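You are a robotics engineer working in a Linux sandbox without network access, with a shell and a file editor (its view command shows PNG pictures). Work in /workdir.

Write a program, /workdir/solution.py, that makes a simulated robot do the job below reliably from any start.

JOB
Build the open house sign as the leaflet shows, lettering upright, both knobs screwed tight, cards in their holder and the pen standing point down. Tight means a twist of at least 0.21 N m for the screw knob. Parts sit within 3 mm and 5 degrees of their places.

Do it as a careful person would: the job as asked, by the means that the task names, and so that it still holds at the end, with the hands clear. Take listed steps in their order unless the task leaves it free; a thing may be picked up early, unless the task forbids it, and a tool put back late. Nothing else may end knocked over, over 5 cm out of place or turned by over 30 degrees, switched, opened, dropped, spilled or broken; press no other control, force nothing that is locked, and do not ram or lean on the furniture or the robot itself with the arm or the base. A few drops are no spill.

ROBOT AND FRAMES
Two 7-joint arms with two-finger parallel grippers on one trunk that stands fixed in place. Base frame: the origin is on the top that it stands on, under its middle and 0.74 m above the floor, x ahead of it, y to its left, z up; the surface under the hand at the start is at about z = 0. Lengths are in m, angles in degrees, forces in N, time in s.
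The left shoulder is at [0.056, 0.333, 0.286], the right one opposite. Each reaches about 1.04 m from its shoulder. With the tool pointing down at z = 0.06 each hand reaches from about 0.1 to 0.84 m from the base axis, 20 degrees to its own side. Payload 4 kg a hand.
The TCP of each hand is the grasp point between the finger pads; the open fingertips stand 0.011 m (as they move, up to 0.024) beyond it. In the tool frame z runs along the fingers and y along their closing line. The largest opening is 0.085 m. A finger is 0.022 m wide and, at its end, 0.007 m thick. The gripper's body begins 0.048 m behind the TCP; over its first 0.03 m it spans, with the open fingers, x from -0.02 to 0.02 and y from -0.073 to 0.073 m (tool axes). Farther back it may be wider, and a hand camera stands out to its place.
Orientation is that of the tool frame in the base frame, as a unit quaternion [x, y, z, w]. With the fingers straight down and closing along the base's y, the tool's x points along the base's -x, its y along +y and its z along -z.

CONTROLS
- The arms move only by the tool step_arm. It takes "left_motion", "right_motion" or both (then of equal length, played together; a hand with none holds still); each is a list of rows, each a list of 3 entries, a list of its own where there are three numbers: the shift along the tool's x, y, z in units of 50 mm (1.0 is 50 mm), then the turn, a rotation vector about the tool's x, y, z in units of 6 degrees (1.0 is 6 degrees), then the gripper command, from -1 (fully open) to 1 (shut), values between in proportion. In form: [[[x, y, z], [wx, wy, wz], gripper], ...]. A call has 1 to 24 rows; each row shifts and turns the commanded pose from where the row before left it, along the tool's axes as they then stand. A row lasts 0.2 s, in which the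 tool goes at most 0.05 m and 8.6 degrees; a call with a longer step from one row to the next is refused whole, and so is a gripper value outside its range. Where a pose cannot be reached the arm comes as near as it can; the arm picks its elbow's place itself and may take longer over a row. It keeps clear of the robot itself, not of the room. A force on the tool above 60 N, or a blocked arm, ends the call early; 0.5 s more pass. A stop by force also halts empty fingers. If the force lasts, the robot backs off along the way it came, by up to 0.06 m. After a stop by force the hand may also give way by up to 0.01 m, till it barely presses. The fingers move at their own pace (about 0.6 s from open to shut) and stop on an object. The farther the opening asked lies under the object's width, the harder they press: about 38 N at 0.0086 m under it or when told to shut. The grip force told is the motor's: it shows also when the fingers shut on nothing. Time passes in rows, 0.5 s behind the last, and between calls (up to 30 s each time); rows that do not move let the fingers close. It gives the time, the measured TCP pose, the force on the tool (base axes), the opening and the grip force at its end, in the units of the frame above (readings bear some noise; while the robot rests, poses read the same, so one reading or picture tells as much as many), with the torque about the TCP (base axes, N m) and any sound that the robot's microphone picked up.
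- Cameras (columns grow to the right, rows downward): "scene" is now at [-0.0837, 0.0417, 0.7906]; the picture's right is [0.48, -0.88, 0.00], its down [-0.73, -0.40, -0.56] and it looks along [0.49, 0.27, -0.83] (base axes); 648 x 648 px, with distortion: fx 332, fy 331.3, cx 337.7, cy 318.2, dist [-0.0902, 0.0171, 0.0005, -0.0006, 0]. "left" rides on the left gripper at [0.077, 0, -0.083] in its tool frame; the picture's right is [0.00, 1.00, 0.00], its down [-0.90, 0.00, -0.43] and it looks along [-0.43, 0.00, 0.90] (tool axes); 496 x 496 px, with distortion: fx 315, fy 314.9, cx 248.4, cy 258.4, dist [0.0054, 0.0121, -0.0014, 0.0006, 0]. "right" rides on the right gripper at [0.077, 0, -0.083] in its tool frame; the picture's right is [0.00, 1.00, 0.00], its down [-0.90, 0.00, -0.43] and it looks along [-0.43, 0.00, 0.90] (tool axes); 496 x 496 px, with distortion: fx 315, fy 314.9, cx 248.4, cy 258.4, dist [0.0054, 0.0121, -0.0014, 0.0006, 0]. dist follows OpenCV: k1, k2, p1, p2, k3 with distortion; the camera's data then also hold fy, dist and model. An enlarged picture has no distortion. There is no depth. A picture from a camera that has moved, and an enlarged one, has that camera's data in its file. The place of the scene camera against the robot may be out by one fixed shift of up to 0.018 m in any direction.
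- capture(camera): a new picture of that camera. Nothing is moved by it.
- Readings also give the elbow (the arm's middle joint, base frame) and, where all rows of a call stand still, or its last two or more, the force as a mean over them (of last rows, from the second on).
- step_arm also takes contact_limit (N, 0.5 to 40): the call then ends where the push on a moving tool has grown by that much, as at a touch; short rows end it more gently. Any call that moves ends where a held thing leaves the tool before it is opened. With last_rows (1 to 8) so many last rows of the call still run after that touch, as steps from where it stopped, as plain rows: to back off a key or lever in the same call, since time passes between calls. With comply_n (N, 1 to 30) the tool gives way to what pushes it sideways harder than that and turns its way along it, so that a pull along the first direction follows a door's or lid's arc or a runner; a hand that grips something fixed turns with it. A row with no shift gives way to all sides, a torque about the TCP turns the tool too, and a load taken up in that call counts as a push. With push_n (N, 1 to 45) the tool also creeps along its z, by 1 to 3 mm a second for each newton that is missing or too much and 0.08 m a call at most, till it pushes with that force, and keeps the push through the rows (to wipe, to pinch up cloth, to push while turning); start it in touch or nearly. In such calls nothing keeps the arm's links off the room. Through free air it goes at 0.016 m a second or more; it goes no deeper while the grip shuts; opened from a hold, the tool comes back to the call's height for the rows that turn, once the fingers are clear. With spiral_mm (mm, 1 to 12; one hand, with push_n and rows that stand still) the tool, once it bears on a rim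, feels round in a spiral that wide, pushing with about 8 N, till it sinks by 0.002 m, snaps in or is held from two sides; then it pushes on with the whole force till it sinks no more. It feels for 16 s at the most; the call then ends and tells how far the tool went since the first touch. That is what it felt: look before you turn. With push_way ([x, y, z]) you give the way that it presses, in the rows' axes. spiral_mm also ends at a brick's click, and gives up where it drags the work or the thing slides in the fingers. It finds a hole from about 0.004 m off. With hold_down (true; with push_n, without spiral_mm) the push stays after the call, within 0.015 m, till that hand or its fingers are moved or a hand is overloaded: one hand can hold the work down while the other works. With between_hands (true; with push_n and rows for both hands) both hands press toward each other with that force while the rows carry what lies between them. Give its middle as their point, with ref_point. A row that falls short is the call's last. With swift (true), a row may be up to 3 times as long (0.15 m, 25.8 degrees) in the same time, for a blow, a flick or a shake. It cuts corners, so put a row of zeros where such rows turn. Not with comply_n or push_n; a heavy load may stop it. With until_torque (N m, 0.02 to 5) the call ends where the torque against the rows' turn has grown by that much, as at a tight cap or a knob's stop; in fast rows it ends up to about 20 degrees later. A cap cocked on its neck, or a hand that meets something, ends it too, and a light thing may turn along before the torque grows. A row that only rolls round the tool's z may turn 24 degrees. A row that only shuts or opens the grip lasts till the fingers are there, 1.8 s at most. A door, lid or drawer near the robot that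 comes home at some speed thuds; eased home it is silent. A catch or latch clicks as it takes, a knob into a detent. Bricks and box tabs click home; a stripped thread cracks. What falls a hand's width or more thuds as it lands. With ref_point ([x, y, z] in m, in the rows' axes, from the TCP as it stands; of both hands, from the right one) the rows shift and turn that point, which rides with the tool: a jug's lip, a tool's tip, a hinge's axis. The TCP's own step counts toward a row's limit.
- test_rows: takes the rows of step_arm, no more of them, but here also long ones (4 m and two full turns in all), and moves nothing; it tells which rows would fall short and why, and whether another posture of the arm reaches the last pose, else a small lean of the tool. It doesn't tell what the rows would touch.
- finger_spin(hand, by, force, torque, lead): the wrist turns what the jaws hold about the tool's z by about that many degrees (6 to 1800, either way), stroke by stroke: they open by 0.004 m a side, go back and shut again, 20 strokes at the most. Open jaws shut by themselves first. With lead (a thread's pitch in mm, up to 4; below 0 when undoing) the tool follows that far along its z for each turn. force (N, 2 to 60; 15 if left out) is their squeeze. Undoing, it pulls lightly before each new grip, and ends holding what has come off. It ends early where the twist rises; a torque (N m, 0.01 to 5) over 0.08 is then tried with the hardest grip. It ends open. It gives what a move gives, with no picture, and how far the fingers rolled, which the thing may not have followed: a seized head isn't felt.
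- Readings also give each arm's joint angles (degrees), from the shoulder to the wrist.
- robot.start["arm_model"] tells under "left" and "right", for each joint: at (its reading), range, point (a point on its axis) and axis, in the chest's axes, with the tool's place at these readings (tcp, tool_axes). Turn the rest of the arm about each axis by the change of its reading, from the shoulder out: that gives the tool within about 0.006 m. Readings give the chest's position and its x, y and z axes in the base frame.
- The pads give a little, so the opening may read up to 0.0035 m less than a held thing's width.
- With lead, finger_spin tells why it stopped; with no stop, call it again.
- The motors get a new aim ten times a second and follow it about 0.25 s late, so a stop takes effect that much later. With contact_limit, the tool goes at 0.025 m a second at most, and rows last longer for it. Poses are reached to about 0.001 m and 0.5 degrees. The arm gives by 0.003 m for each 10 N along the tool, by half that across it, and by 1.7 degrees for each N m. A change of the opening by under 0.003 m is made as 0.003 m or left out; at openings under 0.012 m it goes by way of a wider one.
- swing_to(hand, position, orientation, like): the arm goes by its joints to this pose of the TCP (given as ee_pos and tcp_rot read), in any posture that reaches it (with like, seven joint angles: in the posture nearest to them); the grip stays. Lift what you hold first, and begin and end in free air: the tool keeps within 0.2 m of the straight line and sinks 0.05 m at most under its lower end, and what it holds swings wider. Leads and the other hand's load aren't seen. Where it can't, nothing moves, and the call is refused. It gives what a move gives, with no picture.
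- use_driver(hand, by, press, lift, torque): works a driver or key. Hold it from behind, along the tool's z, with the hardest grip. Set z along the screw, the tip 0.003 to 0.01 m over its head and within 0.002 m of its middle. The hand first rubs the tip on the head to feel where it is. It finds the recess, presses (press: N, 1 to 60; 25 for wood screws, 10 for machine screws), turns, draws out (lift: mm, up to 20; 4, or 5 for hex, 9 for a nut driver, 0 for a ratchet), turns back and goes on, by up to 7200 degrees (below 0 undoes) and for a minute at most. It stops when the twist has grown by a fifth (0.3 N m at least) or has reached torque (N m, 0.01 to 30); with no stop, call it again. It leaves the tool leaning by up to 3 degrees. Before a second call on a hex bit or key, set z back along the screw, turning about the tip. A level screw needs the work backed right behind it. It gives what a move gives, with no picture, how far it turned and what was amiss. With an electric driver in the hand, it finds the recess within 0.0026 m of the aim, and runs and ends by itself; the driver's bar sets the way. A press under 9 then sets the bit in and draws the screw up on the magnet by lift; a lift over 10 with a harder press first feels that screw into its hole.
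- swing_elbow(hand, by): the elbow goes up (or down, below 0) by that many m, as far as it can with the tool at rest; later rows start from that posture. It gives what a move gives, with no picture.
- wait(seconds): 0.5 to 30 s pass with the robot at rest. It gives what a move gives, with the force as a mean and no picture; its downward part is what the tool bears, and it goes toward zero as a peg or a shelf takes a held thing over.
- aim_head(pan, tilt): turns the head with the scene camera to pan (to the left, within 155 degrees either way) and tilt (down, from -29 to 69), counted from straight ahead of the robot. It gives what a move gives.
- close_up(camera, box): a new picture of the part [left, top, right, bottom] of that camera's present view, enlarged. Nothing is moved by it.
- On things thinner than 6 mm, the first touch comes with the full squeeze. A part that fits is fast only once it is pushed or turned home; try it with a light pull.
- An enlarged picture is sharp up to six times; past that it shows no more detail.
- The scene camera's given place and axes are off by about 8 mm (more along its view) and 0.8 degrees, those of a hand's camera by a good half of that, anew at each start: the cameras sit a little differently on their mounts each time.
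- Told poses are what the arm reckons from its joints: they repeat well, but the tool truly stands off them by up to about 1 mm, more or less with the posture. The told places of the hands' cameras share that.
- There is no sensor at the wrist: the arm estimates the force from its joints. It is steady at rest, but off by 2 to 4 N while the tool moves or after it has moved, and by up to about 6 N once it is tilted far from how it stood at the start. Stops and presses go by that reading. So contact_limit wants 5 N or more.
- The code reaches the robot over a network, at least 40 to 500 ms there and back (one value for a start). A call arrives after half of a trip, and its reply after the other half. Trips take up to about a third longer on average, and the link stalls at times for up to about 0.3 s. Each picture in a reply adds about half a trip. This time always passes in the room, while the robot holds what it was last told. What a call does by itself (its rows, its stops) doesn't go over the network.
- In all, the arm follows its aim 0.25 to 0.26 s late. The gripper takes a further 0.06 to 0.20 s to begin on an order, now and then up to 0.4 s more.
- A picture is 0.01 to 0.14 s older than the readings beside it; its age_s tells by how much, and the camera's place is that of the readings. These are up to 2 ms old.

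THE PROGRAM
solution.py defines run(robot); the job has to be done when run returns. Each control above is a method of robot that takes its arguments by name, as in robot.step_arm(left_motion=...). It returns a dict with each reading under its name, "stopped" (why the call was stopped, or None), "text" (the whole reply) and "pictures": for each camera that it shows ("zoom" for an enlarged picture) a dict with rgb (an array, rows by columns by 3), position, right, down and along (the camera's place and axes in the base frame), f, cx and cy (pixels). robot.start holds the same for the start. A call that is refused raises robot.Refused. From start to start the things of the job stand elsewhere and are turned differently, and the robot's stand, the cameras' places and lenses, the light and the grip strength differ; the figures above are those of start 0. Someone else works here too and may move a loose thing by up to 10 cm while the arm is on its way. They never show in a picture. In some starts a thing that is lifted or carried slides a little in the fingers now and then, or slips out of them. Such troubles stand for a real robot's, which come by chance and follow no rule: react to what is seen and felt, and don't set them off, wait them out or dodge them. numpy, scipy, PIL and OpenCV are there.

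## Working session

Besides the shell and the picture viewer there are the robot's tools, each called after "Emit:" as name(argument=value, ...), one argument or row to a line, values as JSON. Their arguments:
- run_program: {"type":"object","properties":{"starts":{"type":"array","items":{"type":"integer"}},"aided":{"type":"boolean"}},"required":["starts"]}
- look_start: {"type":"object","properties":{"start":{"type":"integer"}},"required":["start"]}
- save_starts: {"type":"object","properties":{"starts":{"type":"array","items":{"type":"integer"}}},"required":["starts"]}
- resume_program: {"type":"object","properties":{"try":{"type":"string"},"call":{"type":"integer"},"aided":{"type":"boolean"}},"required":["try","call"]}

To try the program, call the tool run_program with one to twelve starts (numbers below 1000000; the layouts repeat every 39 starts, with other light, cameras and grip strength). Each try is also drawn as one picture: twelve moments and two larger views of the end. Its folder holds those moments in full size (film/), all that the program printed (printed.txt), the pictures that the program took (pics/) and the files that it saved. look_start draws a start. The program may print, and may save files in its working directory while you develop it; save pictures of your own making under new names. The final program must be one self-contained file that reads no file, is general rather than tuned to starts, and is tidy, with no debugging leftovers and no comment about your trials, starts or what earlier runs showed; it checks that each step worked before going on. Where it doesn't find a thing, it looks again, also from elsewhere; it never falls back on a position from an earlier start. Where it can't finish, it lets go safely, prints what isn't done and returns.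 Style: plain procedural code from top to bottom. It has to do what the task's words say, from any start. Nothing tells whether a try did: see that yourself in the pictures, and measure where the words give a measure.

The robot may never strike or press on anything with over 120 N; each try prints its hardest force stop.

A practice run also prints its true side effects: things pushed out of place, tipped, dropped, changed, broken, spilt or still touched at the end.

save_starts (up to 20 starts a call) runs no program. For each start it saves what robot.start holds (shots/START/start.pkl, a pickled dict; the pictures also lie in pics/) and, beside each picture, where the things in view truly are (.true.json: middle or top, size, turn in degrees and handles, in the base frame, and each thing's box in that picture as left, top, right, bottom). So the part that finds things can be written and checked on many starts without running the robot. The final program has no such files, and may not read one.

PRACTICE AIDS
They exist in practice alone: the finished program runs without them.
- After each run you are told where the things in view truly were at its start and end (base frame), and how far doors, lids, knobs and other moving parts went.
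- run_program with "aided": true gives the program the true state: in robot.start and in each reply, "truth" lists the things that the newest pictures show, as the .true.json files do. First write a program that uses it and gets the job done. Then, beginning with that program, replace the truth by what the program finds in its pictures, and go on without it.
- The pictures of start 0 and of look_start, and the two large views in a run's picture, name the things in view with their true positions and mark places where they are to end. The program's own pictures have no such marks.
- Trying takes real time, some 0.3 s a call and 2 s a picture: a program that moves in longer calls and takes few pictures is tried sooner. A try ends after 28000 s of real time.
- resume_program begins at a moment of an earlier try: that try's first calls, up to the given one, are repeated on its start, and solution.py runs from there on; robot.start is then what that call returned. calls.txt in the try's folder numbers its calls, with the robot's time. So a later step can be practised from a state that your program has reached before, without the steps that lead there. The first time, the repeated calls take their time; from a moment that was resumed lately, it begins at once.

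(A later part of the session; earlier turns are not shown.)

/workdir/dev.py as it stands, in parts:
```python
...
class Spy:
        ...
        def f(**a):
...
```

```bash
cd /workdir && ./lg 026_start106 262 335 | cut -c1-150; echo; ./lg 026_start79 488 640 | cut -c1-150
```

```text
262 524.5 grip 0.000 -> 0.0200 33.4
269 532.1 fit second post pic 268 n 1 sh 0.50 p 0.60 (0.2780 0.4379 0.1445 y-89.7 t0.1) err[-1. -0.1 3.5] T[y-90 t0] amiss 0.27
269 532.1 load moved [-0.2 -0. 0.5 -0. 0.2 0. ] host shift [0.4 0.2 0.1 0. 0. 0. ] w 0.02
272 540.5 stop: step_arm contact F [-1.2, 2.4, 3.5] w 0.02
273 543.9 lowered short -0.3 feel [0. 0. 0.] off [ 0.25 -0.77] (0.280 0.438 0.164 lean 0 cam 0) F [-1.2, 2.5, 3.3]
274 545.1 grip 0.029 -> 0.0288 0.0
278 548.5 fit second post pic 277 n 1 sh 0.62 p 0.72 (0.2792 0.4383 0.1089 y-89.9 t0.3) err[-0.8 0.3 -0.1] T[y-90 t0] 
278 548.5 in place second post [-0.3 0.4 -0.1 0.2 -0.1 -0.3]
278 548.5 === bring green strip
287 567.9 fit green strip pic 282 n 21 sh 0.65 p 0.79 (0.2740 0.5976 0.0230 y90.3 t0.0) err[-1. 2.6 0. ] T[y-90 t0] 
287 567.9 plan green strip cost 8.5 tool (0.274 0.604 0.050 lean 9 cam -90) grasp [ 0. 6. 42.] w6 to [0.279, 0.341, 0.034] t0 0.1s
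292 583.3 fit green strip pic 292 n 1 sh 0.37 p 0.37 (0.2734 0.5976 0.0230 y90.6 t0.0) err[-1.6 2.6 0. ] T[y-90 t0] 
295 585.1 fit green strip pic 294 n 21 sh 0.82 p 0.94 (0.2783 0.5956 0.0230 y90.4 t0.0) err[3.3 0.6 0. ] T[y-90 t0] 
295 585.1 plan green strip cost 3.7 tool (0.278 0.602 0.050 lean 9 cam -90) grasp [ 0. 6. 42.] w6 to [0.279, 0.341, 0.034] t0 0.1s
299 593.4 grip 0.000 -> 0.0060 32.5
306 601.7 fit green strip pic 305 n 1 sh 0.48 p 0.74 (0.2779 0.3449 0.2311 y89.7 t1.0) err[-0.1 4.9 0.1] T[y-90 t1] amiss 0.30
306 601.7 load moved [-0.6 0.2 -0.7 0.1 0.8 0.2] host shift [ 0.1 0.2 0.1 0. 0. -0.3] w 0.006
312 615.3 fit green strip pic 311 n 1 sh 0.53 p 0.60 (0.2784 0.3405 0.1797 y90.3 t0.2) err[-0.6 0.5 -0.3] T[y-89 t1] 
312 615.3 load moved [-0.1 0.2 0.6 0. -0.1 0.1] host shift [0. 0. 0. 0. 0. 0.] w 0.006
313 615.3 stop: step_arm contact F [0.9, 2.5, 1.2] w 0.006
317 629.9 fit green strip pic 316 n 1 sh 0.54 p 0.63 (0.2793 0.3372 0.0477 y90.5 t0.5) err[-0.7 -2.8 -1.3] T[y-90 t0] 
317 629.9 load moved [ 3.5 -0.3 1.4 -0.1 0.3 -0.3] host shift [0. 0. 0. 0. 0. 0.] w 0.006
317 629.9 lowered short 0.6 feel [0. 0. 0.] off [ 0.65 -3.91] (0.280 0.346 0.076 lean 8 cam -89) F [0.8, 2.5, 0.9]
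318 636.3 grip 0.015 -> 0.0147 0.1
322 640.8 fit green strip pic 321 n 1 sh 0.55 p 0.73 (0.2791 0.3406 0.0490 y90.5 t0.4) err[-0.9 -0.4 -0. ] T[y-90 t0] 
322 640.8 NOT IN PLACE green strip [ 2.8 -4.1 24.6 1.5 -178.4 -1. ]
322 640.8 TROUBLE in plan_move : there is no way to grip the green strip
322 640.8 TROUBLE in plan_drag : there is no way to grip the green strip
323 648.1 PRINT there is no way to grip the green strip; trying again
332 663.6 fit green strip pic 328 n 1 sh 0.44 p 0.78 (0.2793 0.3406 0.0489 y90.2 t0.7) err[-0.7 -0.4 -0.1] T[y-90 t0] 
332 663.6 NOT IN PLACE green strip [ -2.3 4.8 30. -1.1 180. -0. ]
332 663.6 TROUBLE in plan_move : there is no way to grip the green strip
332 663.6 TROUBLE in plan_drag : there is no way to grip the green strip
333 677.9 PRINT Stopped: there is no way to grip the green strip. Not in place: green strip, red panel, blue strip, rail, first knob, second knob, hol

490 1112.9 fit holder pic 489 n 1 sh 0.62 p 0.51 (0.2639 0.4797 0.0409 y-90.1 t0.2) err[-0.1 -0.3 -0.1] T[y90 t0] 
490 1112.9 in place holder [ -1. 0. -0.1 -0.3 -0.1 179.9]
490 1112.9 === bring cards
490 1112.9 plan cards cost 13.8 tool (0.383 0.081 0.042 lean 7 cam 83) grasp [ 0. 0. 35.] w14 to [0.436, 0.29, 0.008] t0 12.3s
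495 1142.9 fit cards pic 495 n 1 sh 0.76 p 0.88 (0.3831 0.0804 0.0329 y-96.7 t0.4) err[-0.9 -0.6 -1.1] T[y83 t0] 
495 1142.9 plan cards cost 9.7 tool (0.383 0.080 0.042 lean 7 cam 83) grasp [ 0. 0. 35.] w14 to [0.436, 0.29, 0.008] t0 0.1s
499 1147.9 grip 0.000 -> 0.0140 26.4
502 1150.2 stop: step_arm stopped in row 5 (left hand): the held thing left the tool F [-3.5, -1.1, 1.2] w 0.0
502 1150.2 SOUND ['thud']
503 1152.7 TROUBLE in move : the arm was stopped: stopped in row 5 (left hand): the held thing left the tool; the commanded pose is now the measured o
504 1153.7 PRINT the arm was stopped: stopped in row 5 (left hand): the held thing left the tool; the commanded pose is now the measured one; trying a
514 1165.6 fit cards pic 509 n 4 sh 0.31 p 0.83 (0.4170 0.1492 0.0443 y86.2 t15.7) err[-2. 0.2 -0.7] T[y82 t17] 
514 1165.6 NOT IN PLACE cards [ 155.1 -323.1 -10.3 17.2 1.4 -7.7]
514 1165.6 plan cards cost 13.1 tool (0.422 0.163 0.080 lean 62 cam -102) grasp [ 0. -24. 55.] w14 to [0.264, 0.48, 0.031] t5 0.3s
519 1178.3 fit cards pic 519 n 1 sh 0.63 p 0.94 (0.4185 0.1490 0.0451 y82.0 t17.3) err[-0.5 -0. 0.1] T[y82 t17] 
519 1178.3 plan cards cost 8.6 tool (0.422 0.163 0.080 lean 62 cam -102) grasp [ 0. -24. 55.] w14 to [0.264, 0.48, 0.031] t5 0.2s
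523 1183.6 grip 0.000 -> 0.0140 25.7
533 1202.5 fit cards pic 532 n 1 sh 0.90 p 0.85 (0.2615 0.4795 0.0886 y-90.0 t5.0) err[-0.5 -0.5 -0.4] T[y-90 t5] amiss 0.19
533 1202.5 load moved [-0.4 0.1 0.2 0. 0.1 -0.2] host shift [ 0.5 -0.1 0.3 0. 0. 0. ] w 0.014
536 1205.3 stop: step_arm contact F [0.8, -1.3, 4.0] w 0.014
537 1208.3 lowered short 1.7 feel [0. 0. 0.] off [-0.26 0.32] (0.259 0.457 0.087 lean 45 cam 85) F [0.8, -1.6, 3.8]
538 1209.2 grip 0.023 -> 0.0232 0.1
542 1212.0 fit cards pic 541 n 1 sh 0.79 p 0.98 (0.2630 0.4804 0.0560 y-90.5 t0.2) err[-1. -0.6 -1. ] T[y-91 t0] 
542 1212.0 in place cards [ -0.8 0.8 -0.5 0. -0.4 179.5]
542 1212.0 === bring pen
553 1227.3 fit pen pic 549 n 1 sh 0.30 p 0.85 (0.4250 0.2066 0.0720 y80.7 t0.0) err[-1. -0.4 0. ] T[y-89 t3] 
557 1231.0 fit pen pic 556 n 1 sh 0.45 p 0.87 (0.4260 0.2082 0.0720 y80.4 t0.0) err[-0. 1.2 0. ] T[y-89 t3] 
557 1231.0 spot pen (0.4260 0.2082 0.0720 y80.4 t0.0) err[-0. 1.2 0. ] T[y-89 t3] 0.2s
564 1238.1 fit pen pic 560 n 1 sh 0.25 p 0.88 (0.4254 0.2082 0.0720 y79.4 t0.0) err[-0.6 1.2 0. ] T[y-89 t3] 
574 1254.3 spot pen (0.4250 0.2092 0.0720 y81.2 t0.0) err[-1. 2.2 0. ] T[y-89 t3] 0.9s
582 1267.7 fit pen pic 578 n 1 sh 0.32 p 0.87 (0.4251 0.2096 0.0720 y81.3 t0.0) err[-0.9 2.6 0. ] T[y-89 t3] 
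594 1288.4 spot pen (0.4117 -0.1018 0.0640 y98.7 t0.0) err[ -14.3 -308.8 -8. ] T[y-89 t3] 0.9s
602 1301.7 fit pen pic 598 n 11 sh 0.28 p 0.69 (0.4803 -0.1320 0.0055 y-48.6 t90.0) err[ 54.3 -339. -66.5] T[y-89 t3] 
612 1318.5 spot pen (0.4247 0.2094 0.0720 y84.8 t0.0) err[-1.3 2.4 0. ] T[y-89 t3] 0.8s
620 1330.5 fit pen pic 616 n 1 sh 0.31 p 0.93 (0.4254 0.2096 0.0720 y84.9 t0.0) err[-0.6 2.6 0. ] T[y-89 t3] 
630 1346.8 spot pen (0.4512 -0.1034 0.0640 y92.6 t0.0) err[ 25.2 -310.4 -8. ] T[y-89 t3] 0.8s
639 1363.3 fit pen pic 635 n 11 sh 0.24 p 0.66 (0.4819 -0.1392 0.0055 y-40.0 t90.0) err[ 55.9 -346.2 -66.5] T[y-89 t3] 
639 1363.3 TROUBLE in locate : the pen was not found
640 1365.8 PRINT the pen was not found; trying again
```

```bash
cd /workdir && ./lg 026_start90 0 141 | grep -E "post|calib" | cut -c1-150; cat > pp.py <<'E'
# pp.py RUN size cols callids... : pictures by call number (no rec needed)
import sys,glob,numpy as np
from PIL import Image,ImageDraw
RUN=glob.glob('/workdir/runs/'+sys.argv[1])[0]; size=int(sys.argv[2]); cols=int(sys.argv[3])
ids=[int(l.split()[0]) for l in open(RUN+'/calls.txt') if 'close_up' in l]
files=sorted(glob.glob(RUN+'/pics/*_zoom.png'),key=lambda f:int(f.split('/')[-1].split('_')[0]))
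P=dict(zip(ids[::-1],files[::-1])); sel=[int(a) for a in sys.argv[4:]]
W=Image.new('RGB',(size*cols,size*((len(sel)+cols-1)//cols)))
for k,i in enumerate(sel):
    im=Image.open(P[i]).convert('RGB').resize((size,size)); ImageDraw.Draw(im).text((5,5),str(i),fill=(255,255,0)); W.paste(im,(size*(k%cols),size*(k//cols)))
W.save('/workdir/a.png')
E
python pp.py 026_start106 500 3 292 294 295 305 321 322 328 331 332; ./lg 026_start106 0 40 | grep calib
```

```text
 13 33.5 calibrate 0.62 left [-4. 1.2 2.2 -0.3 -0.2 0.6] 
 13 33.5 calibrate 0.87 left [-3.9 0.7 2.5 -0.3 -0.2 0.7] (0.2956 0.3396 0.0210 y90.2 t0.0)
 20 41.6 calibrate 0.80 scene [ 3.4 -9.8 1.5 -0. -0.1 -0.5] (0.2956 0.3396 0.0210 y90.2 t0.0)
 20 41.6 spot first post (0.4547 0.6399 0.1010 y99.3 t0.0) err[-0.3 -0.1 -0. ] T[y-90 t0] 2.4s
 20 41.6 spot second post (0.4541 0.5507 0.1010 y-90.5 t0.0) err[-0.9 0.7 -0. ] T[y90 t0] 2.3s
 29 79.1 calibrate 0.90 left [-3.5 -3. 3.9 -0.7 -0.2 0.7] (0.2953 0.3400 0.0210 y90.2 t0.0) err[ 0.3 -0. 0. ] T[y-90 t0]
 29 79.1 calibrate 0.91 left [-3.5 -3.2 3.8 -0.7 -0.2 0.7] (0.2953 0.3400 0.0210 y90.2 t0.0) err[ 0.3 -0. 0. ] T[y-90 t0]
 29 79.1 calibrate 0.75 scene [ 5. -14.3 1.1 -0.3 -0.2 -0.3] (0.2953 0.3400 0.0210 y90.2 t0.0) err[ 0.3 -0. 0. ] T[y-90 t0]
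 29 79.1 calibrate 0.75 scene [ 5.1 -14.9 0.9 -0.4 -0.2 -0.3] (0.2953 0.3400 0.0210 y90.2 t0.0) err[ 0.3 -0. 0. ] T[y-90 t0]
113 232.2 === bring first post
124 250.4 fit first post pic 120 n 1 sh 0.72 p 0.97 (0.4552 0.6399 0.1010 y-179.2 t0.0) err[ 0.2 -0.1 -0. ] T[y-90 t0] 
124 250.4 plan first post cost 0.6 tool (0.455 0.640 0.156 lean 0 cam 1) grasp [ 0. 0. 130.] w20 to [0.33, 0.438, 0.034] t0 0.0s
127 257.9 fit first post pic 127 n 1 sh 0.73 p 0.96 (0.4545 0.6398 0.1010 y-179.5 t0.0) err[-0.5 -0.2 -0. ] T[y-90 t0] 
127 257.9 plan first post cost -3.9 tool (0.454 0.640 0.156 lean 0 cam 1) grasp [ 0. 0. 130.] w20 to [0.33, 0.438, 0.034] t0 0.0s
138 274.4 fit first post pic 137 n 1 sh 0.64 p 0.73 (0.3296 0.4370 0.1444 y-89.8 t1.0) err[ 0.6 -0. 3.4] T[y0 t1] amiss 0.11
 15 42.6 calibrate 0.59 left [ 1.6 0.8 1.7 0.2 0.4 -0.2] 
 15 42.6 calibrate 0.89 left [ 2.4 1.4 2.9 0.2 0.4 -0.1] (0.2438 0.3397 0.0210 y90.4 t0.0)
 22 50.5 calibrate 0.85 scene [ 10.1 1.9 -12.7 -0.3 -0.1 0.1] (0.2438 0.3397 0.0210 y90.4 t0.0)
 32 89.9 calibrate 0.61 left [3.3 0.3 3.7 0.1 0.4 0.1] (0.2444 0.3402 0.0210 y90.4 t0.0) err[-0.6 0.2 0. ] T[y-90 t0]
 32 89.9 calibrate 0.63 left [3.5 0.3 3.5 0.1 0.4 0.1] (0.2444 0.3402 0.0210 y90.4 t0.0) err[-0.6 0.2 0. ] T[y-90 t0]
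 32 89.9 calibrate 0.83 scene [ 9.9 -2. -12.5 -0.5 -0.1 0.1] (0.2444 0.3402 0.0210 y90.3 t0.0) err[-0.6 0.2 0. ] T[y-90 t0]
 32 89.9 calibrate 0.83 scene [ 9.9 -2.6 -12.8 -0.6 -0.1 0.1] (0.2444 0.3401 0.0210 y90.3 t0.0) err[-0.6 0.1 0. ] T[y-90 t0]
```

View /workdir/a.png

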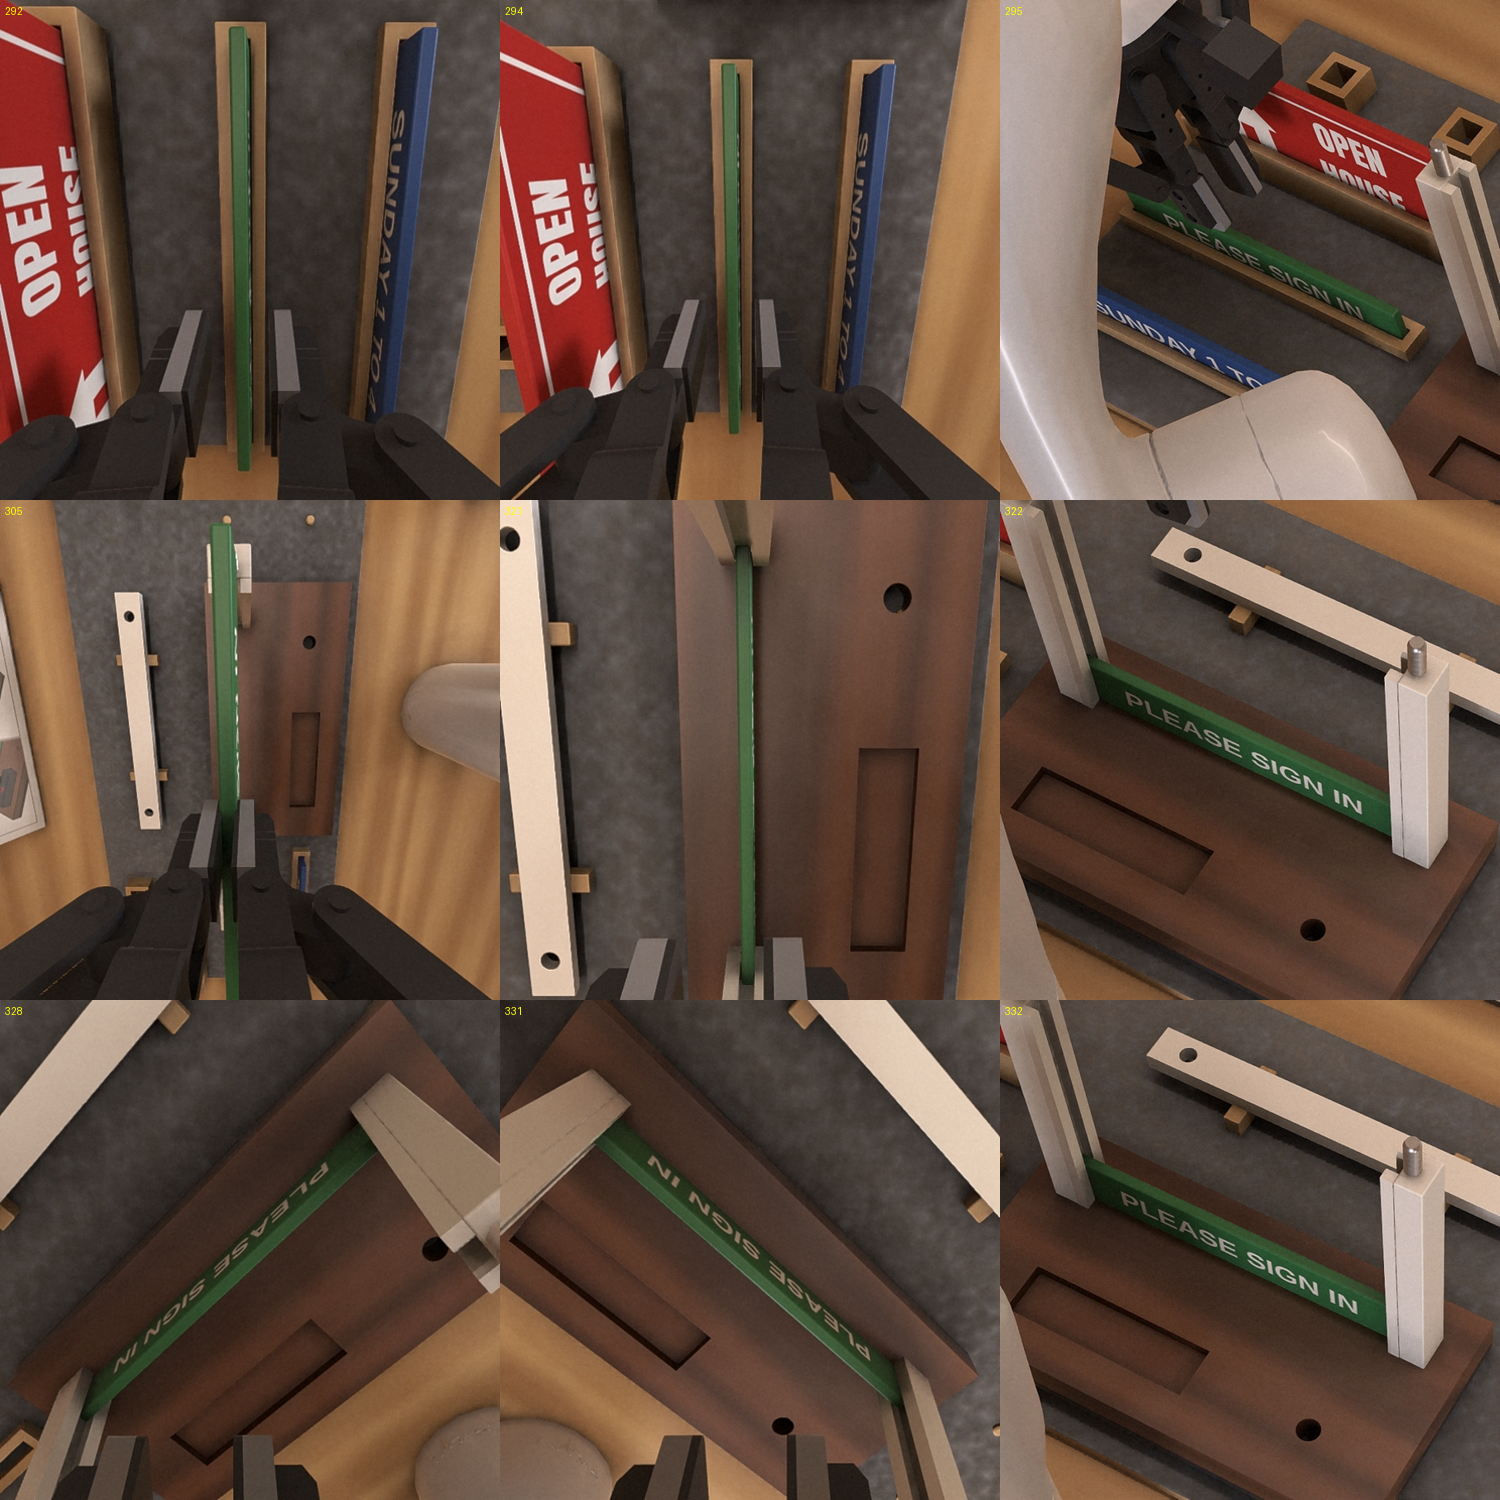

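```bash
cd /workdir && ls && wc -l src/*.py
```

```text
a.png
a1.png
a2.png
a3.png
b.png
bs.py
bs.sh
bs2.py
build.sh
c.png
col.pkl
col1.py
col2.py
col3.py
d.png
d1.py
d2.py
dd.sh
dev.py
dev_guard.py
devreach.py
devsurvey.py
dry.py
e1.py
ed.py
ev.py
ink.py
ink2.py
lg
lint.py
m1.py
m2.py
m3.py
m4.py
m5.py
m6.py
mont.py
off.py
pics
pp.py
resume.txt
runs
sh.py
shots
sj.py
sm.py
solution.py
src
src_021
src_023
src_024
src_026
start0
sv.py
t1.py
t2.py
t3.py
t4.py
t5.py
t6.py
t7.py
tab.py
tr.py
v1.py
why.py
   161 src/a_geom.py
   119 src/b_fit.py
   105 src/c_arm.py
   221 src/d_parts.py
   169 src/e_move.py
   135 src/f_see.py
   368 src/g_find.py
   182 src/h_plan.py
   568 src/i_job.py
  2028 total
```

```bash
cd /workdir && cat src/g_find.py
```

```text
# ---------------------------------------------------------------- finding things

def over(name, spots):
    """How far spots (x, y) lie within the rim of a flat thing; below zero outside it."""
    S, half = placed(things[name]['pose'], things[name]['kind']['hull'])[0]
    return (half[:2] - np.abs((spots - S[:2, 3]) @ S[:2, :2])).min(-1)


def floor_at(spots):
    """The height of the table, the mat or the base at spots (x, y)."""
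    z = np.zeros(len(spots))
    for name, top in (('mat', MAT_TOP), ('base', MAT_TOP + 0.026)):
        if things[name]['pose'] is not None:
            z[over(name, spots) > 0] = top
    return z


def resting(kind, rest, spots, yaws):
    """Poses of a part that rests so with its middle over the spots, turned by the yaws."""
    poses = np.tile(np.eye(4), (len(spots), 1, 1))
    poses[:, :3, :3] = turns(Z, yaws) @ rest[:3, :3]
    poses[:, :2, 3] = spots - (poses[:, :3, :3] @ kind['middle'])[:, :2]
    poses[:, 2, 3] = floor_at(spots) + rest[2, 3] - (kind['edges'][:, :3] @ rest[2, :3]).min()
    return poses


def outline_scores(kind, poses, maps, depth):
    """For each pose, how well and how evenly the part's colour lies inside its outline and not outside."""
    S, half = kind['outline']
    contrasts, shown, lengths = [], [], []
    for view, colour, free in maps:
        M = (into_camera(view) @ poses @ S).astype(np.float32)
        sight = unit(-np.einsum('nji,nj->ni', M[:, :3, :3], M[:, :3, 3]))
        for axis, extent, direction in zip(np.eye(3), half, M.T[:3, :3].transpose(0, 2, 1)):
            across = np.cross(sight, axis)
            along = np.linspace(-0.7, 0.7, 2 + int(4 * extent / half.max()), dtype=np.float32) * np.float32(extent)
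            depths = np.clip([[-depth], [depth]], -np.abs(unit(across)) @ half, None)[..., None]
            for side in (-1, 1):
                rims = np.sign(side * across) * half + depths * side * unit(across)
                rims = np.einsum('nij,snj->sni', M[:, :3, :3], rims.astype(np.float32)) + M[:, :3, 3]
                uv = project(view, rims[:, None] + along[:, None, None] * direction)
                counts = pick(free, uv).prod(0)
                within, without = pick(colour, uv)
                contrasts.append((counts * (within - without)).sum(0) / np.maximum(counts.sum(0), 1))
                shown.append(counts.mean(0))
                lengths.append(np.sqrt(norm(across) * extent))
    contrasts, shown, lengths = np.reshape([contrasts, shown, lengths], (3, len(maps), 6, -1))
    weights = shown * lengths / lengths.sum(1, keepdims=True)
    total = weights.sum((0, 1)) + 0.15
    mean = (weights * contrasts).sum((0, 1)) / total
    uneven = (weights * np.maximum(mean - contrasts, 0)).sum((0, 1)) / total
    return (mean - 0.5 * uneven) * np.minimum(weights.sum(1).max(0) / 0.7, 1)


def by_silhouette(kind, near, maps):
    """The poses with their middle near a point in which a rounded part best covers the patch of its colour."""
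    middles = near + grid(*[[-0.004, 0, 0.004]] * 3)
    attitudes = [(0, 0), (180, 0), *grid([25, 60, 90, 125, 154], steps(0, 330, 30)), *grid([100], steps(15, 345, 30))]
    poses = np.array([[frame(middle) @ turn(Z, yaw) @ turn(X, tilt) @ frame(-kind['middle']) for middle in middles]
                      for tilt, yaw in attitudes])
    scores = np.zeros(poses.shape[:2])
    for view, colour, free in maps:
        M = into_camera(view) @ poses
        lumps = [project(view, lump @ M[..., :3, :3].swapaxes(2, 3) + M[..., None, :3, 3]) for lump in kind['lumps']]
        corner = np.concatenate(lumps, 2).min((0, 1, 2))
        scale = 64 / (np.concatenate(lumps, 2) - corner).max()
        gain = cv2.warpAffine((colour - 0.4) * free, np.c_[np.eye(2), -corner] * scale, (64, 64))
        for k in np.ndindex(scores.shape):
            mask = np.zeros((64, 64), np.float32)
            for uv in lumps:
                fill_hull(mask, (uv[k] - corner) * scale, 1)
            scores[k] += np.vdot(mask, gain)
    return [poses[k, np.argmax(scores[k])] for k in [*np.argsort(-scores.max(1))[:4], 0]]


def tumble(kind, pose, maps):
    """Lets a pose wander in all ways, by ever smaller steps, to where its outline fits best."""
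    S, half = kind['outline']
    levers = np.sqrt(half @ half - half ** 2)
    chance = np.random.default_rng(0)
    for spread in (0.012, 0.009, 0.006, 0.004, 0.003, 0.002):
        moves = np.tile(np.eye(4), (1200, 1, 1))
        moves[1:, :3, 3] = chance.normal(0, spread, (1199, 3)) * chance.random((1199, 1))
        moves[1:, :3, :3] = Rotation.from_rotvec(chance.normal(0, spread / levers, (1199, 3)) * 0.7).as_matrix()
        poses = pose @ S @ moves @ inv(S)
        scores = outline_scores(kind, poses, maps, np.clip(spread, 0.002, 0.004))
        pose = poses[np.argmax(scores)]
    return pose


def colour_maps(name, views, shunned=()):
    """For each view: the view, where it shows a thing's colour, and where nothing else lays claim to it."""
    colour, floors = things[name]['kind']['colour'], ('mat', 'base') if things[name]['moved'] else ('mat',)
    claimed = [(S, half + 0.002) for S, half in [*hulls(name, *floors), *shunned]]
    speck = np.ones((3, 3) if 'white' in colour else (1, 1), np.uint8)
    return [(view, cv2.GaussianBlur(cv2.morphologyEx(likeness(view, colour), cv2.MORPH_OPEN, speck), (0, 0), 0.7),
             unclaimed(view, claimed)) for view in views]


def colour_layer(maps, spots, height):
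    """How much of the colour shows at a height over the floor at spots (x, y), in the views that see there."""
    points = np.c_[spots, floor_at(spots) + height]
    colours, counts = 0, 0.3
    for view, colour, free in maps:
        uv = project(view, apply(into_camera(view), points))
        colours, counts = colours + pick(colour * free, uv), counts + pick(free, uv)
    return np.float32(colours / counts)


def search(name, maps, near, radius):
    """The likeliest poses of a thing that rests within a radius of a spot, with their scores; the best first."""
    kind = things[name]['kind']
    S, half = kind['outline']
    step = np.clip(np.median(half) / 3, 0.003, 0.015)
    yaw_step = min(np.degrees(1.5 * step / half.max()), 15)
    ticks, around = (step * np.arange(-int(r / step) - 3, int(r / step) + 4) for r in (radius, norm(half)))
    spots, cells = near[:2] + grid(ticks, ticks), grid(around, around, [0])
    allowed = name == 'mat' or (norm(spots) > 0.075) & (over('mat', spots) > -ROOM_ROUND_MAT)
    found = []
    for rest in kind['lies']:
        box = resting(kind, rest, np.full((1, 2), 9.0), np.zeros(1))[0] @ S
        tall = np.abs(box[2, :3]) @ half
        rises = tall * np.array([-0.7, 0, 0.7] if tall > 0.016 else [0])
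        layers = [colour_layer(maps, spots, box[2, 3] + rise).reshape(len(ticks), -1) for rise in rises]
        trials = []
        for yaw in np.arange(0, 360 if rest[2, 2] < 0.99 else 1 if kind['twins'] is ALL_ROUND else 180, yaw_step):
            hint = 0
            for rise, layer in zip(rises, layers):
                outside = (np.abs((cells + rise * Z) @ (turn(Z, yaw) @ box)[:3, :3]) - half).max(1) / step
                inside, ring = outside < 0.5, (outside > 0.5) & (outside < 2.5)
                kernel = np.float32(inside / inside.sum() - 0.4 * ring / ring.sum()).reshape(len(around), -1)
                hint = hint + cv2.filter2D(layer, -1, kernel).ravel() * allowed / len(rises)
            trials.append(np.c_[spots, np.full(len(spots), yaw), hint][hint > 0.1])
        trials = np.vstack(trials)
        trials = trials[np.argsort(-trials[:, 3])[:20000], :3]
        if not len(trials):
            continue
        merits = outline_scores(kind, resting(kind, rest, trials[:, :2], trials[:, 2]), maps, step)
        while merits.max() > 0.03 and sum(each[2] is rest for each in found) < 4:
            top = trials[np.argmax(merits)]
            merits[norm(trials[:, :2] - top[:2]) < max(half.max() / 2, 0.02)] = 0
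            for wide, depth in ((1.5, 0.75 * step), (0.5, min(0.75 * step, 0.002 + 0.04 * half.max()))):
                close = top + grid(*[np.linspace(-wide, wide, 7)] * 3) * [step, step, yaw_step]
                poses = resting(kind, rest, close[:, :2], close[:, 2])
                scores = outline_scores(kind, poses, maps, depth)
                top = close[np.argmax(scores)]
            found.append((scores.max(), poses[np.argmax(scores)], rest))
    return sorted((each[:2] for each in found), key=lambda each: -each[0])


def paint_match(name, pose, views, colour, points):
    """How much of a colour shows at points on the faces of a thing's outline."""
    S, half = things[name]['kind']['outline']
    normals = np.trunc((points - S[:3, 3]) / half * 1.001)
    values = [[0.0]]
    for view in views:
        M = into_camera(view) @ pose
        uv = project(view, apply(M, points))
        seen = ((pick(view['open'], uv) > 0) & ((unit(inv(M)[:3, 3] - points) * normals).sum(1) > 0.12)
                & ~hidden(np.zeros(3), apply(M, points), screens(view, name), -0.0004))
        values.append(pick(likeness(view, colour), uv[seen]))
    return np.concatenate(values).mean()


def right_way_up(name, pose, views):
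    """Of the four ways in which a panel fills its outline, the one that fits its lettering and its last pose best."""
    kind = things[name]['kind']
    poses = [pose @ about(kind['middle'], turn(X, tip) @ facing) for tip in (0, 180) for facing in HALF_TURNS]
    return max(poses, key=lambda each: paint_match(name, each, views, kind['colour'], kind['bare'])
               + 0.04 * np.vdot(each[:3, :3], things[name]['pose'][:3, :3]))


def fit_thing(name, guess, views, sigma, reach, axes=None, hosts=()):
    """Lays a thing on its edges from a guess that is good to sigma (shifts and turns along the axes).

    Hosts may each shift a little, and so may the head's view against the hand's. Gives the pose, the share of edges
    found, the match of the colours, a score from both, the hosts' shifts, and the share of their edges that is amiss."""
    kind = things[name]['kind']
    pivot = frame(apply(guess, kind['middle']), None if axes is None else axes[:3, :3])
    rest = inv(pivot) @ guess

    def placing(view, k):
        M, head = into_camera(view), view['camera'] == 'scene'
        if k < 0:
            return lambda x: M @ shifted(pivot, head * x[6:9]) @ nudge(x) @ rest
        return lambda x: M @ shifted(things[hosts[k]]['pose'], head * x[6:9] + x[9:].reshape(-1, 3)[k])

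    models = {name: kind, **{host: dict(things[host]['kind'], edges=things[host]['kind']['mouth']) for host in hosts}}
    jobs = [(view, models[each], placing(view, k), screens(view, each))
            for k, each in enumerate(models, -1) for view in views]
    slack = 0.0007 * any(view['camera'] == 'left' for view in views)
    x, tally = fit(jobs, [*sigma, slack, slack, slack, *[0.0015, 0.0015, 0.0007] * len(hosts)], reach)
    points, found = tally.reshape(-1, len(views), 2).sum(1).T
    pose = pivot @ nudge(x) @ rest
    paint = [paint_match(name, pose, views, *each) for each in kind['paint']]
    return dict(pose=pose, points=points[0], found=found[0], share=found[0] / (points[0] + 3) / kind['sharpness'], paint=paint[0],
                score=found[0] / (points[0] + 20) + 0.3 * sum(paint) + kind['bias'] * (pose[2, 2] > 0.8),
                shifts=x[9:].reshape(-1, 3), amiss=np.sum(points[1:] - found[1:]) / (np.sum(points[1:]) + 20))


def best_fit(name, guesses, views, sigma, reach, axes=None):
    return max((fit_thing(name, guess, views, sigma, reach, axes) for guess in guesses), key=lambda each: each['score'])


def levelled(kind, pose):
    """The pose in which the part rests on what is under it, if that is near the given one; else None."""
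    for rest in kind['lies'] + kind['rests']:
        for turned in (rest, rest @ turn(Z, 180), rest @ turn(Z, 90), rest @ turn(Z, -90)):
            up = pose[:3, :3] @ turned[2, :3]
            if kind['twins'] is ALL_ROUND and rest[2, 2] < 0.99:
                up = Z - pose[2, 2] * pose[:3, 2]
            if angle(up, Z) < 15:
                middle = apply(pose, kind['middle'])
                level = about(middle, turn(unit(np.cross(up, Z)), angle(up, Z))) @ pose
                gap = apply(level, kind['edges'][:, :3])[:, 2].min() - floor_at(middle[None, :2])[0] - rest[2, 3]
                if abs(gap) < 0.006:
                    return shifted(level, -gap * Z)
    return None


def propped(name, level):
    """How a level part would lie on what is under it; None if that changes nothing or is too steep."""
    S, half = things[name]['kind']['outline']
    box = level @ S
    upward = np.abs(box[2, :3]) > 0.9
    arms = grid(*([0] if up else steps(0.001 - h, h - 0.001, 0.003) for up, h in zip(upward, half))) @ box[:2, :3].T
    under = heights(box[:2, 3] + arms, racks() + cores(name))
    lowest = box[2, 3] - half @ upward
    if np.ptp(under) == 0 and under[0] < lowest + 0.001:
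        return None
    z, *slope = linprog(X, -np.c_[np.ones(len(arms)), arms], -under, bounds=(None, None)).x
    normal = np.r_[np.negative(slope), 1]
    tip = turn(unit(np.cross(Z, normal)), angle(Z, normal))
    return shifted(about([*box[:2, 3], lowest], tip) @ level, (z - lowest) * Z) if norm(slope) < 1.5 else None


def lookalikes(kind, pose):
    return [pose @ about(kind['middle'], T) for T in kind['lookalikes']]


def candidates(name, views):
    """Poses that a thing may have near where it is thought to be."""
    thing, kind, maps = things[name], things[name]['kind'], colour_maps(name, views)
    found = search(name, maps, apply(thing['pose'], kind['middle']), 0.05)
    poses = [pose for score, pose in found[:3] if score > 0.6 * found[0][0]]
    if thing['moved'] or not kind['rack']:
        poses = [tumble(kind, pose, maps) for pose in poses[:2]] + poses
    if poses and kind['lumps']:
        poses = by_silhouette(kind, apply(poses[0], kind['middle']), maps)
    return [each for pose in [thing['pose'], *poses] for each in lookalikes(kind, pose)]


def seats_near(name, poses):
    """The poses of the goals that lie near one of the given poses, each turned as that is."""
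    kind, seats = things[name]['kind'], []
    for goal in things[name]['goals']:
        pose = min(poses, key=lambda pose: norm((pose - goal['pose'])[:3, 3]))
        if goal['hosts'] and not goal['cost'] and norm((pose - goal['pose'])[:3, 3]) < 0.02:
            seats.append(min((goal['pose'] @ twin for twin in kind['twins']), key=lambda seat: np.abs(seat - pose).sum()))
    return seats


def judge(name, guesses, views):
    """The best fit from the guesses. A part is taken to lie at rest or in a seat unless it clearly looks otherwise."""
    thing, kind, fits = things[name], things[name]['kind'], []
    loose = thing['moved'] or not kind['rack']
    if loose:
        loosely = [0.004, 0.004, 0.002, 3, 3, 6]
        pose = best_fit(name, guesses, views, loosely, 0.005)['pose']
        fits.append((-0.1, best_fit(name, [pose @ frame(slide) for slide in kind['slides']], views, loosely, 0.004)))
        guesses = [fits[-1][1]['pose'], *guesses]
    levels = [pose for pose in (levelled(kind, guess) for guess in guesses) if pose is not None]
    if levels:
        flatly = [0.004, 0.004, 0, 0, 0, 6]
        pose = best_fit(name, levels, views, flatly, 0.005)['pose']
        levels = [pose @ frame(slide) for slide in kind['slides'] if abs(pose[2, :3] @ slide) < 0.0005]
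        fits.append((0, best_fit(name, levels, views, flatly, 0.003)))
        props = [pose for pose in (propped(name, level) for level in levels) if pose is not None]
        if props and loose and not kind['lumps']:
            fits.append((-0.04, best_fit(name, props, views, [0.003, 0.003, 0.001, 1.5, 1.5, 4], 0.004)))
    for seat in seats_near(name, [thing['pose']] + [found['pose'] for _, found in fits]):
        fits.append((0.08, fit_thing(name, seat, views, [0.001, 0.001, 0.0005, 0.7, 0.7, 1.5], 0.003)))
    favour, found = max(fits, key=lambda each: each[0] + each[1]['score'])
    pose = right_way_up(name, found['pose'], views) if len(kind['bare']) else found['pose']
    return dict(found, pose=pose, score=found['score'] + favour)


def spot(name, views, near, radius, shunned=()):
    """Finds a thing roughly in pictures from afar. Tells whether it was found."""
    kind = things[name]['kind']
    things[name].update(pose=None, sure=False)
    found = search(name, colour_maps(name, views, shunned), near, radius)
    fits = [(merit, fit_thing(name, guess, views, [0.005, 0.005, 0, 0, 0, 3], 0.006))
            for merit, pose in found[:6] if merit > max(0.5 * found[0][0], 0.12)
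            for guess in (lookalikes(kind, pose) if name == 'base' else [pose])]
    if fits:
        things[name]['pose'] = max(fits, key=lambda each: 1.5 * each[0] + each[1]['score'])[1]['pose']
    return bool(fits)


def calibrate(camera, views, names, sigma, reach, loose):
    """Finds the error of a camera's told pose from standing things, whose own places may be off by loose.

    Gives the share of their edges that this camera shows."""
    def moved(name, x):
        dx, dy, yaw = x[6:].reshape(-1, 3)[names.index(name)]
        return things[name]['pose'] @ nudge([dx, dy, 0, 0, 0, yaw])

    def placing(view, name):
        M, own = into_camera(view), view['camera'] == camera
        return lambda x: inv(nudge(own * x)) @ M @ moved(name, x)

    jobs = [(view, things[name]['kind'], placing(view, name), screens(view, name)) for view in views for name in names]
    x, tally = fit(jobs, [sigma] * 3 + [sigma * 100] * 3 + [loose, loose, loose * 200] * len(names), reach)
    lenses[camera]['error'] = lenses[camera]['error'] @ nudge(x)
    for name in names:
        things[name]['pose'] = moved(name, x)
    points, found = tally[[job[0]['camera'] == camera for job in jobs]].sum(0)
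    return found / (points + 3)


def calibrate_from_afar(view):
    """Calibrates a camera that may be far off, from a picture of the base. Tells whether that worked."""
    camera, trials = view['camera'], []
    for shift in grid(*[steps(-0.04, 0.04, 0.01)] * 2, [0]):
        lenses[camera]['error'] = frame(shift)
        trials.append((calibrate(camera, [view], ['base'], 0.01, 0.009, 0), lenses[camera]['error']))
    share, lenses[camera]['error'] = max(trials, key=lambda trial: trial[0])
    return share > 0.5


def mat_tint(views):
    points = apply(things['mat']['pose'], grid(steps(-0.13, 0.13, 0.01), steps(-0.35, 0.35, 0.01), [MAT_TOP]))
    tints = []
    for view in views:
        uv = project(view, apply(into_camera(view), points))
        tints.append(pick(view['tint'], uv[pick(view['open'], uv) > 0]))
    return np.median(np.vstack(tints), 0)


def find_clutter(views):
    """Boxes round whatever is neither bare mat, bare table nor a known thing: low on the mat, high beside it."""
    cell, centre = 0.002, things['mat']['pose'][:2, 3]
    xs, ys = steps(-0.3, 0.3, cell) + centre[0], steps(-0.66, 0.66, cell) + centre[1]
    spots = grid(xs, ys)
    within = over('mat', spots)
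    foreign, seen = np.abs(within) > 0.006, np.zeros(len(spots), bool)
    claimed = [(S, half + 0.004) for S, half in racks() + hulls('mat')]
    for view in views:
        uv = project(view, apply(into_camera(view), np.c_[spots, (within > 0) * MAT_TOP]))
        tint = pick(view['tint'], uv) - lenses['left']['tint']
        warm = tint[:, 0] - tint[:, 1]
        free = pick(unclaimed(view, claimed), uv) > 0
        foreign &= ~free | np.where(within > 0, warm > 0.18, warm < 0.15)
        seen |= free
    mask = (foreign & seen).reshape(len(xs), len(ys)).astype(np.uint8)
    count, labels = cv2.connectedComponents(cv2.morphologyEx(mask, cv2.MORPH_CLOSE, np.ones((3, 3), np.uint8)))
    solids = []
    for label in range(1, count):
        cells = labels.ravel() == label
        on_mat = within[cells].mean() > 0
        middle, size, yaw = cv2.minAreaRect(spots[cells].astype(np.float32))
        if cells.sum() >= (3 if on_mat else 100):
            top = 0.021 if on_mat else 0.15 if cells.sum() * cell ** 2 > 0.4 * size[0] * size[1] else 0.01
            half = np.array(size) / 2 + 0.002
            solids.append(solid([*-half, 0], [*half, top], frame([*middle, 0]) @ turn(Z, yaw)))
    return solids
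```

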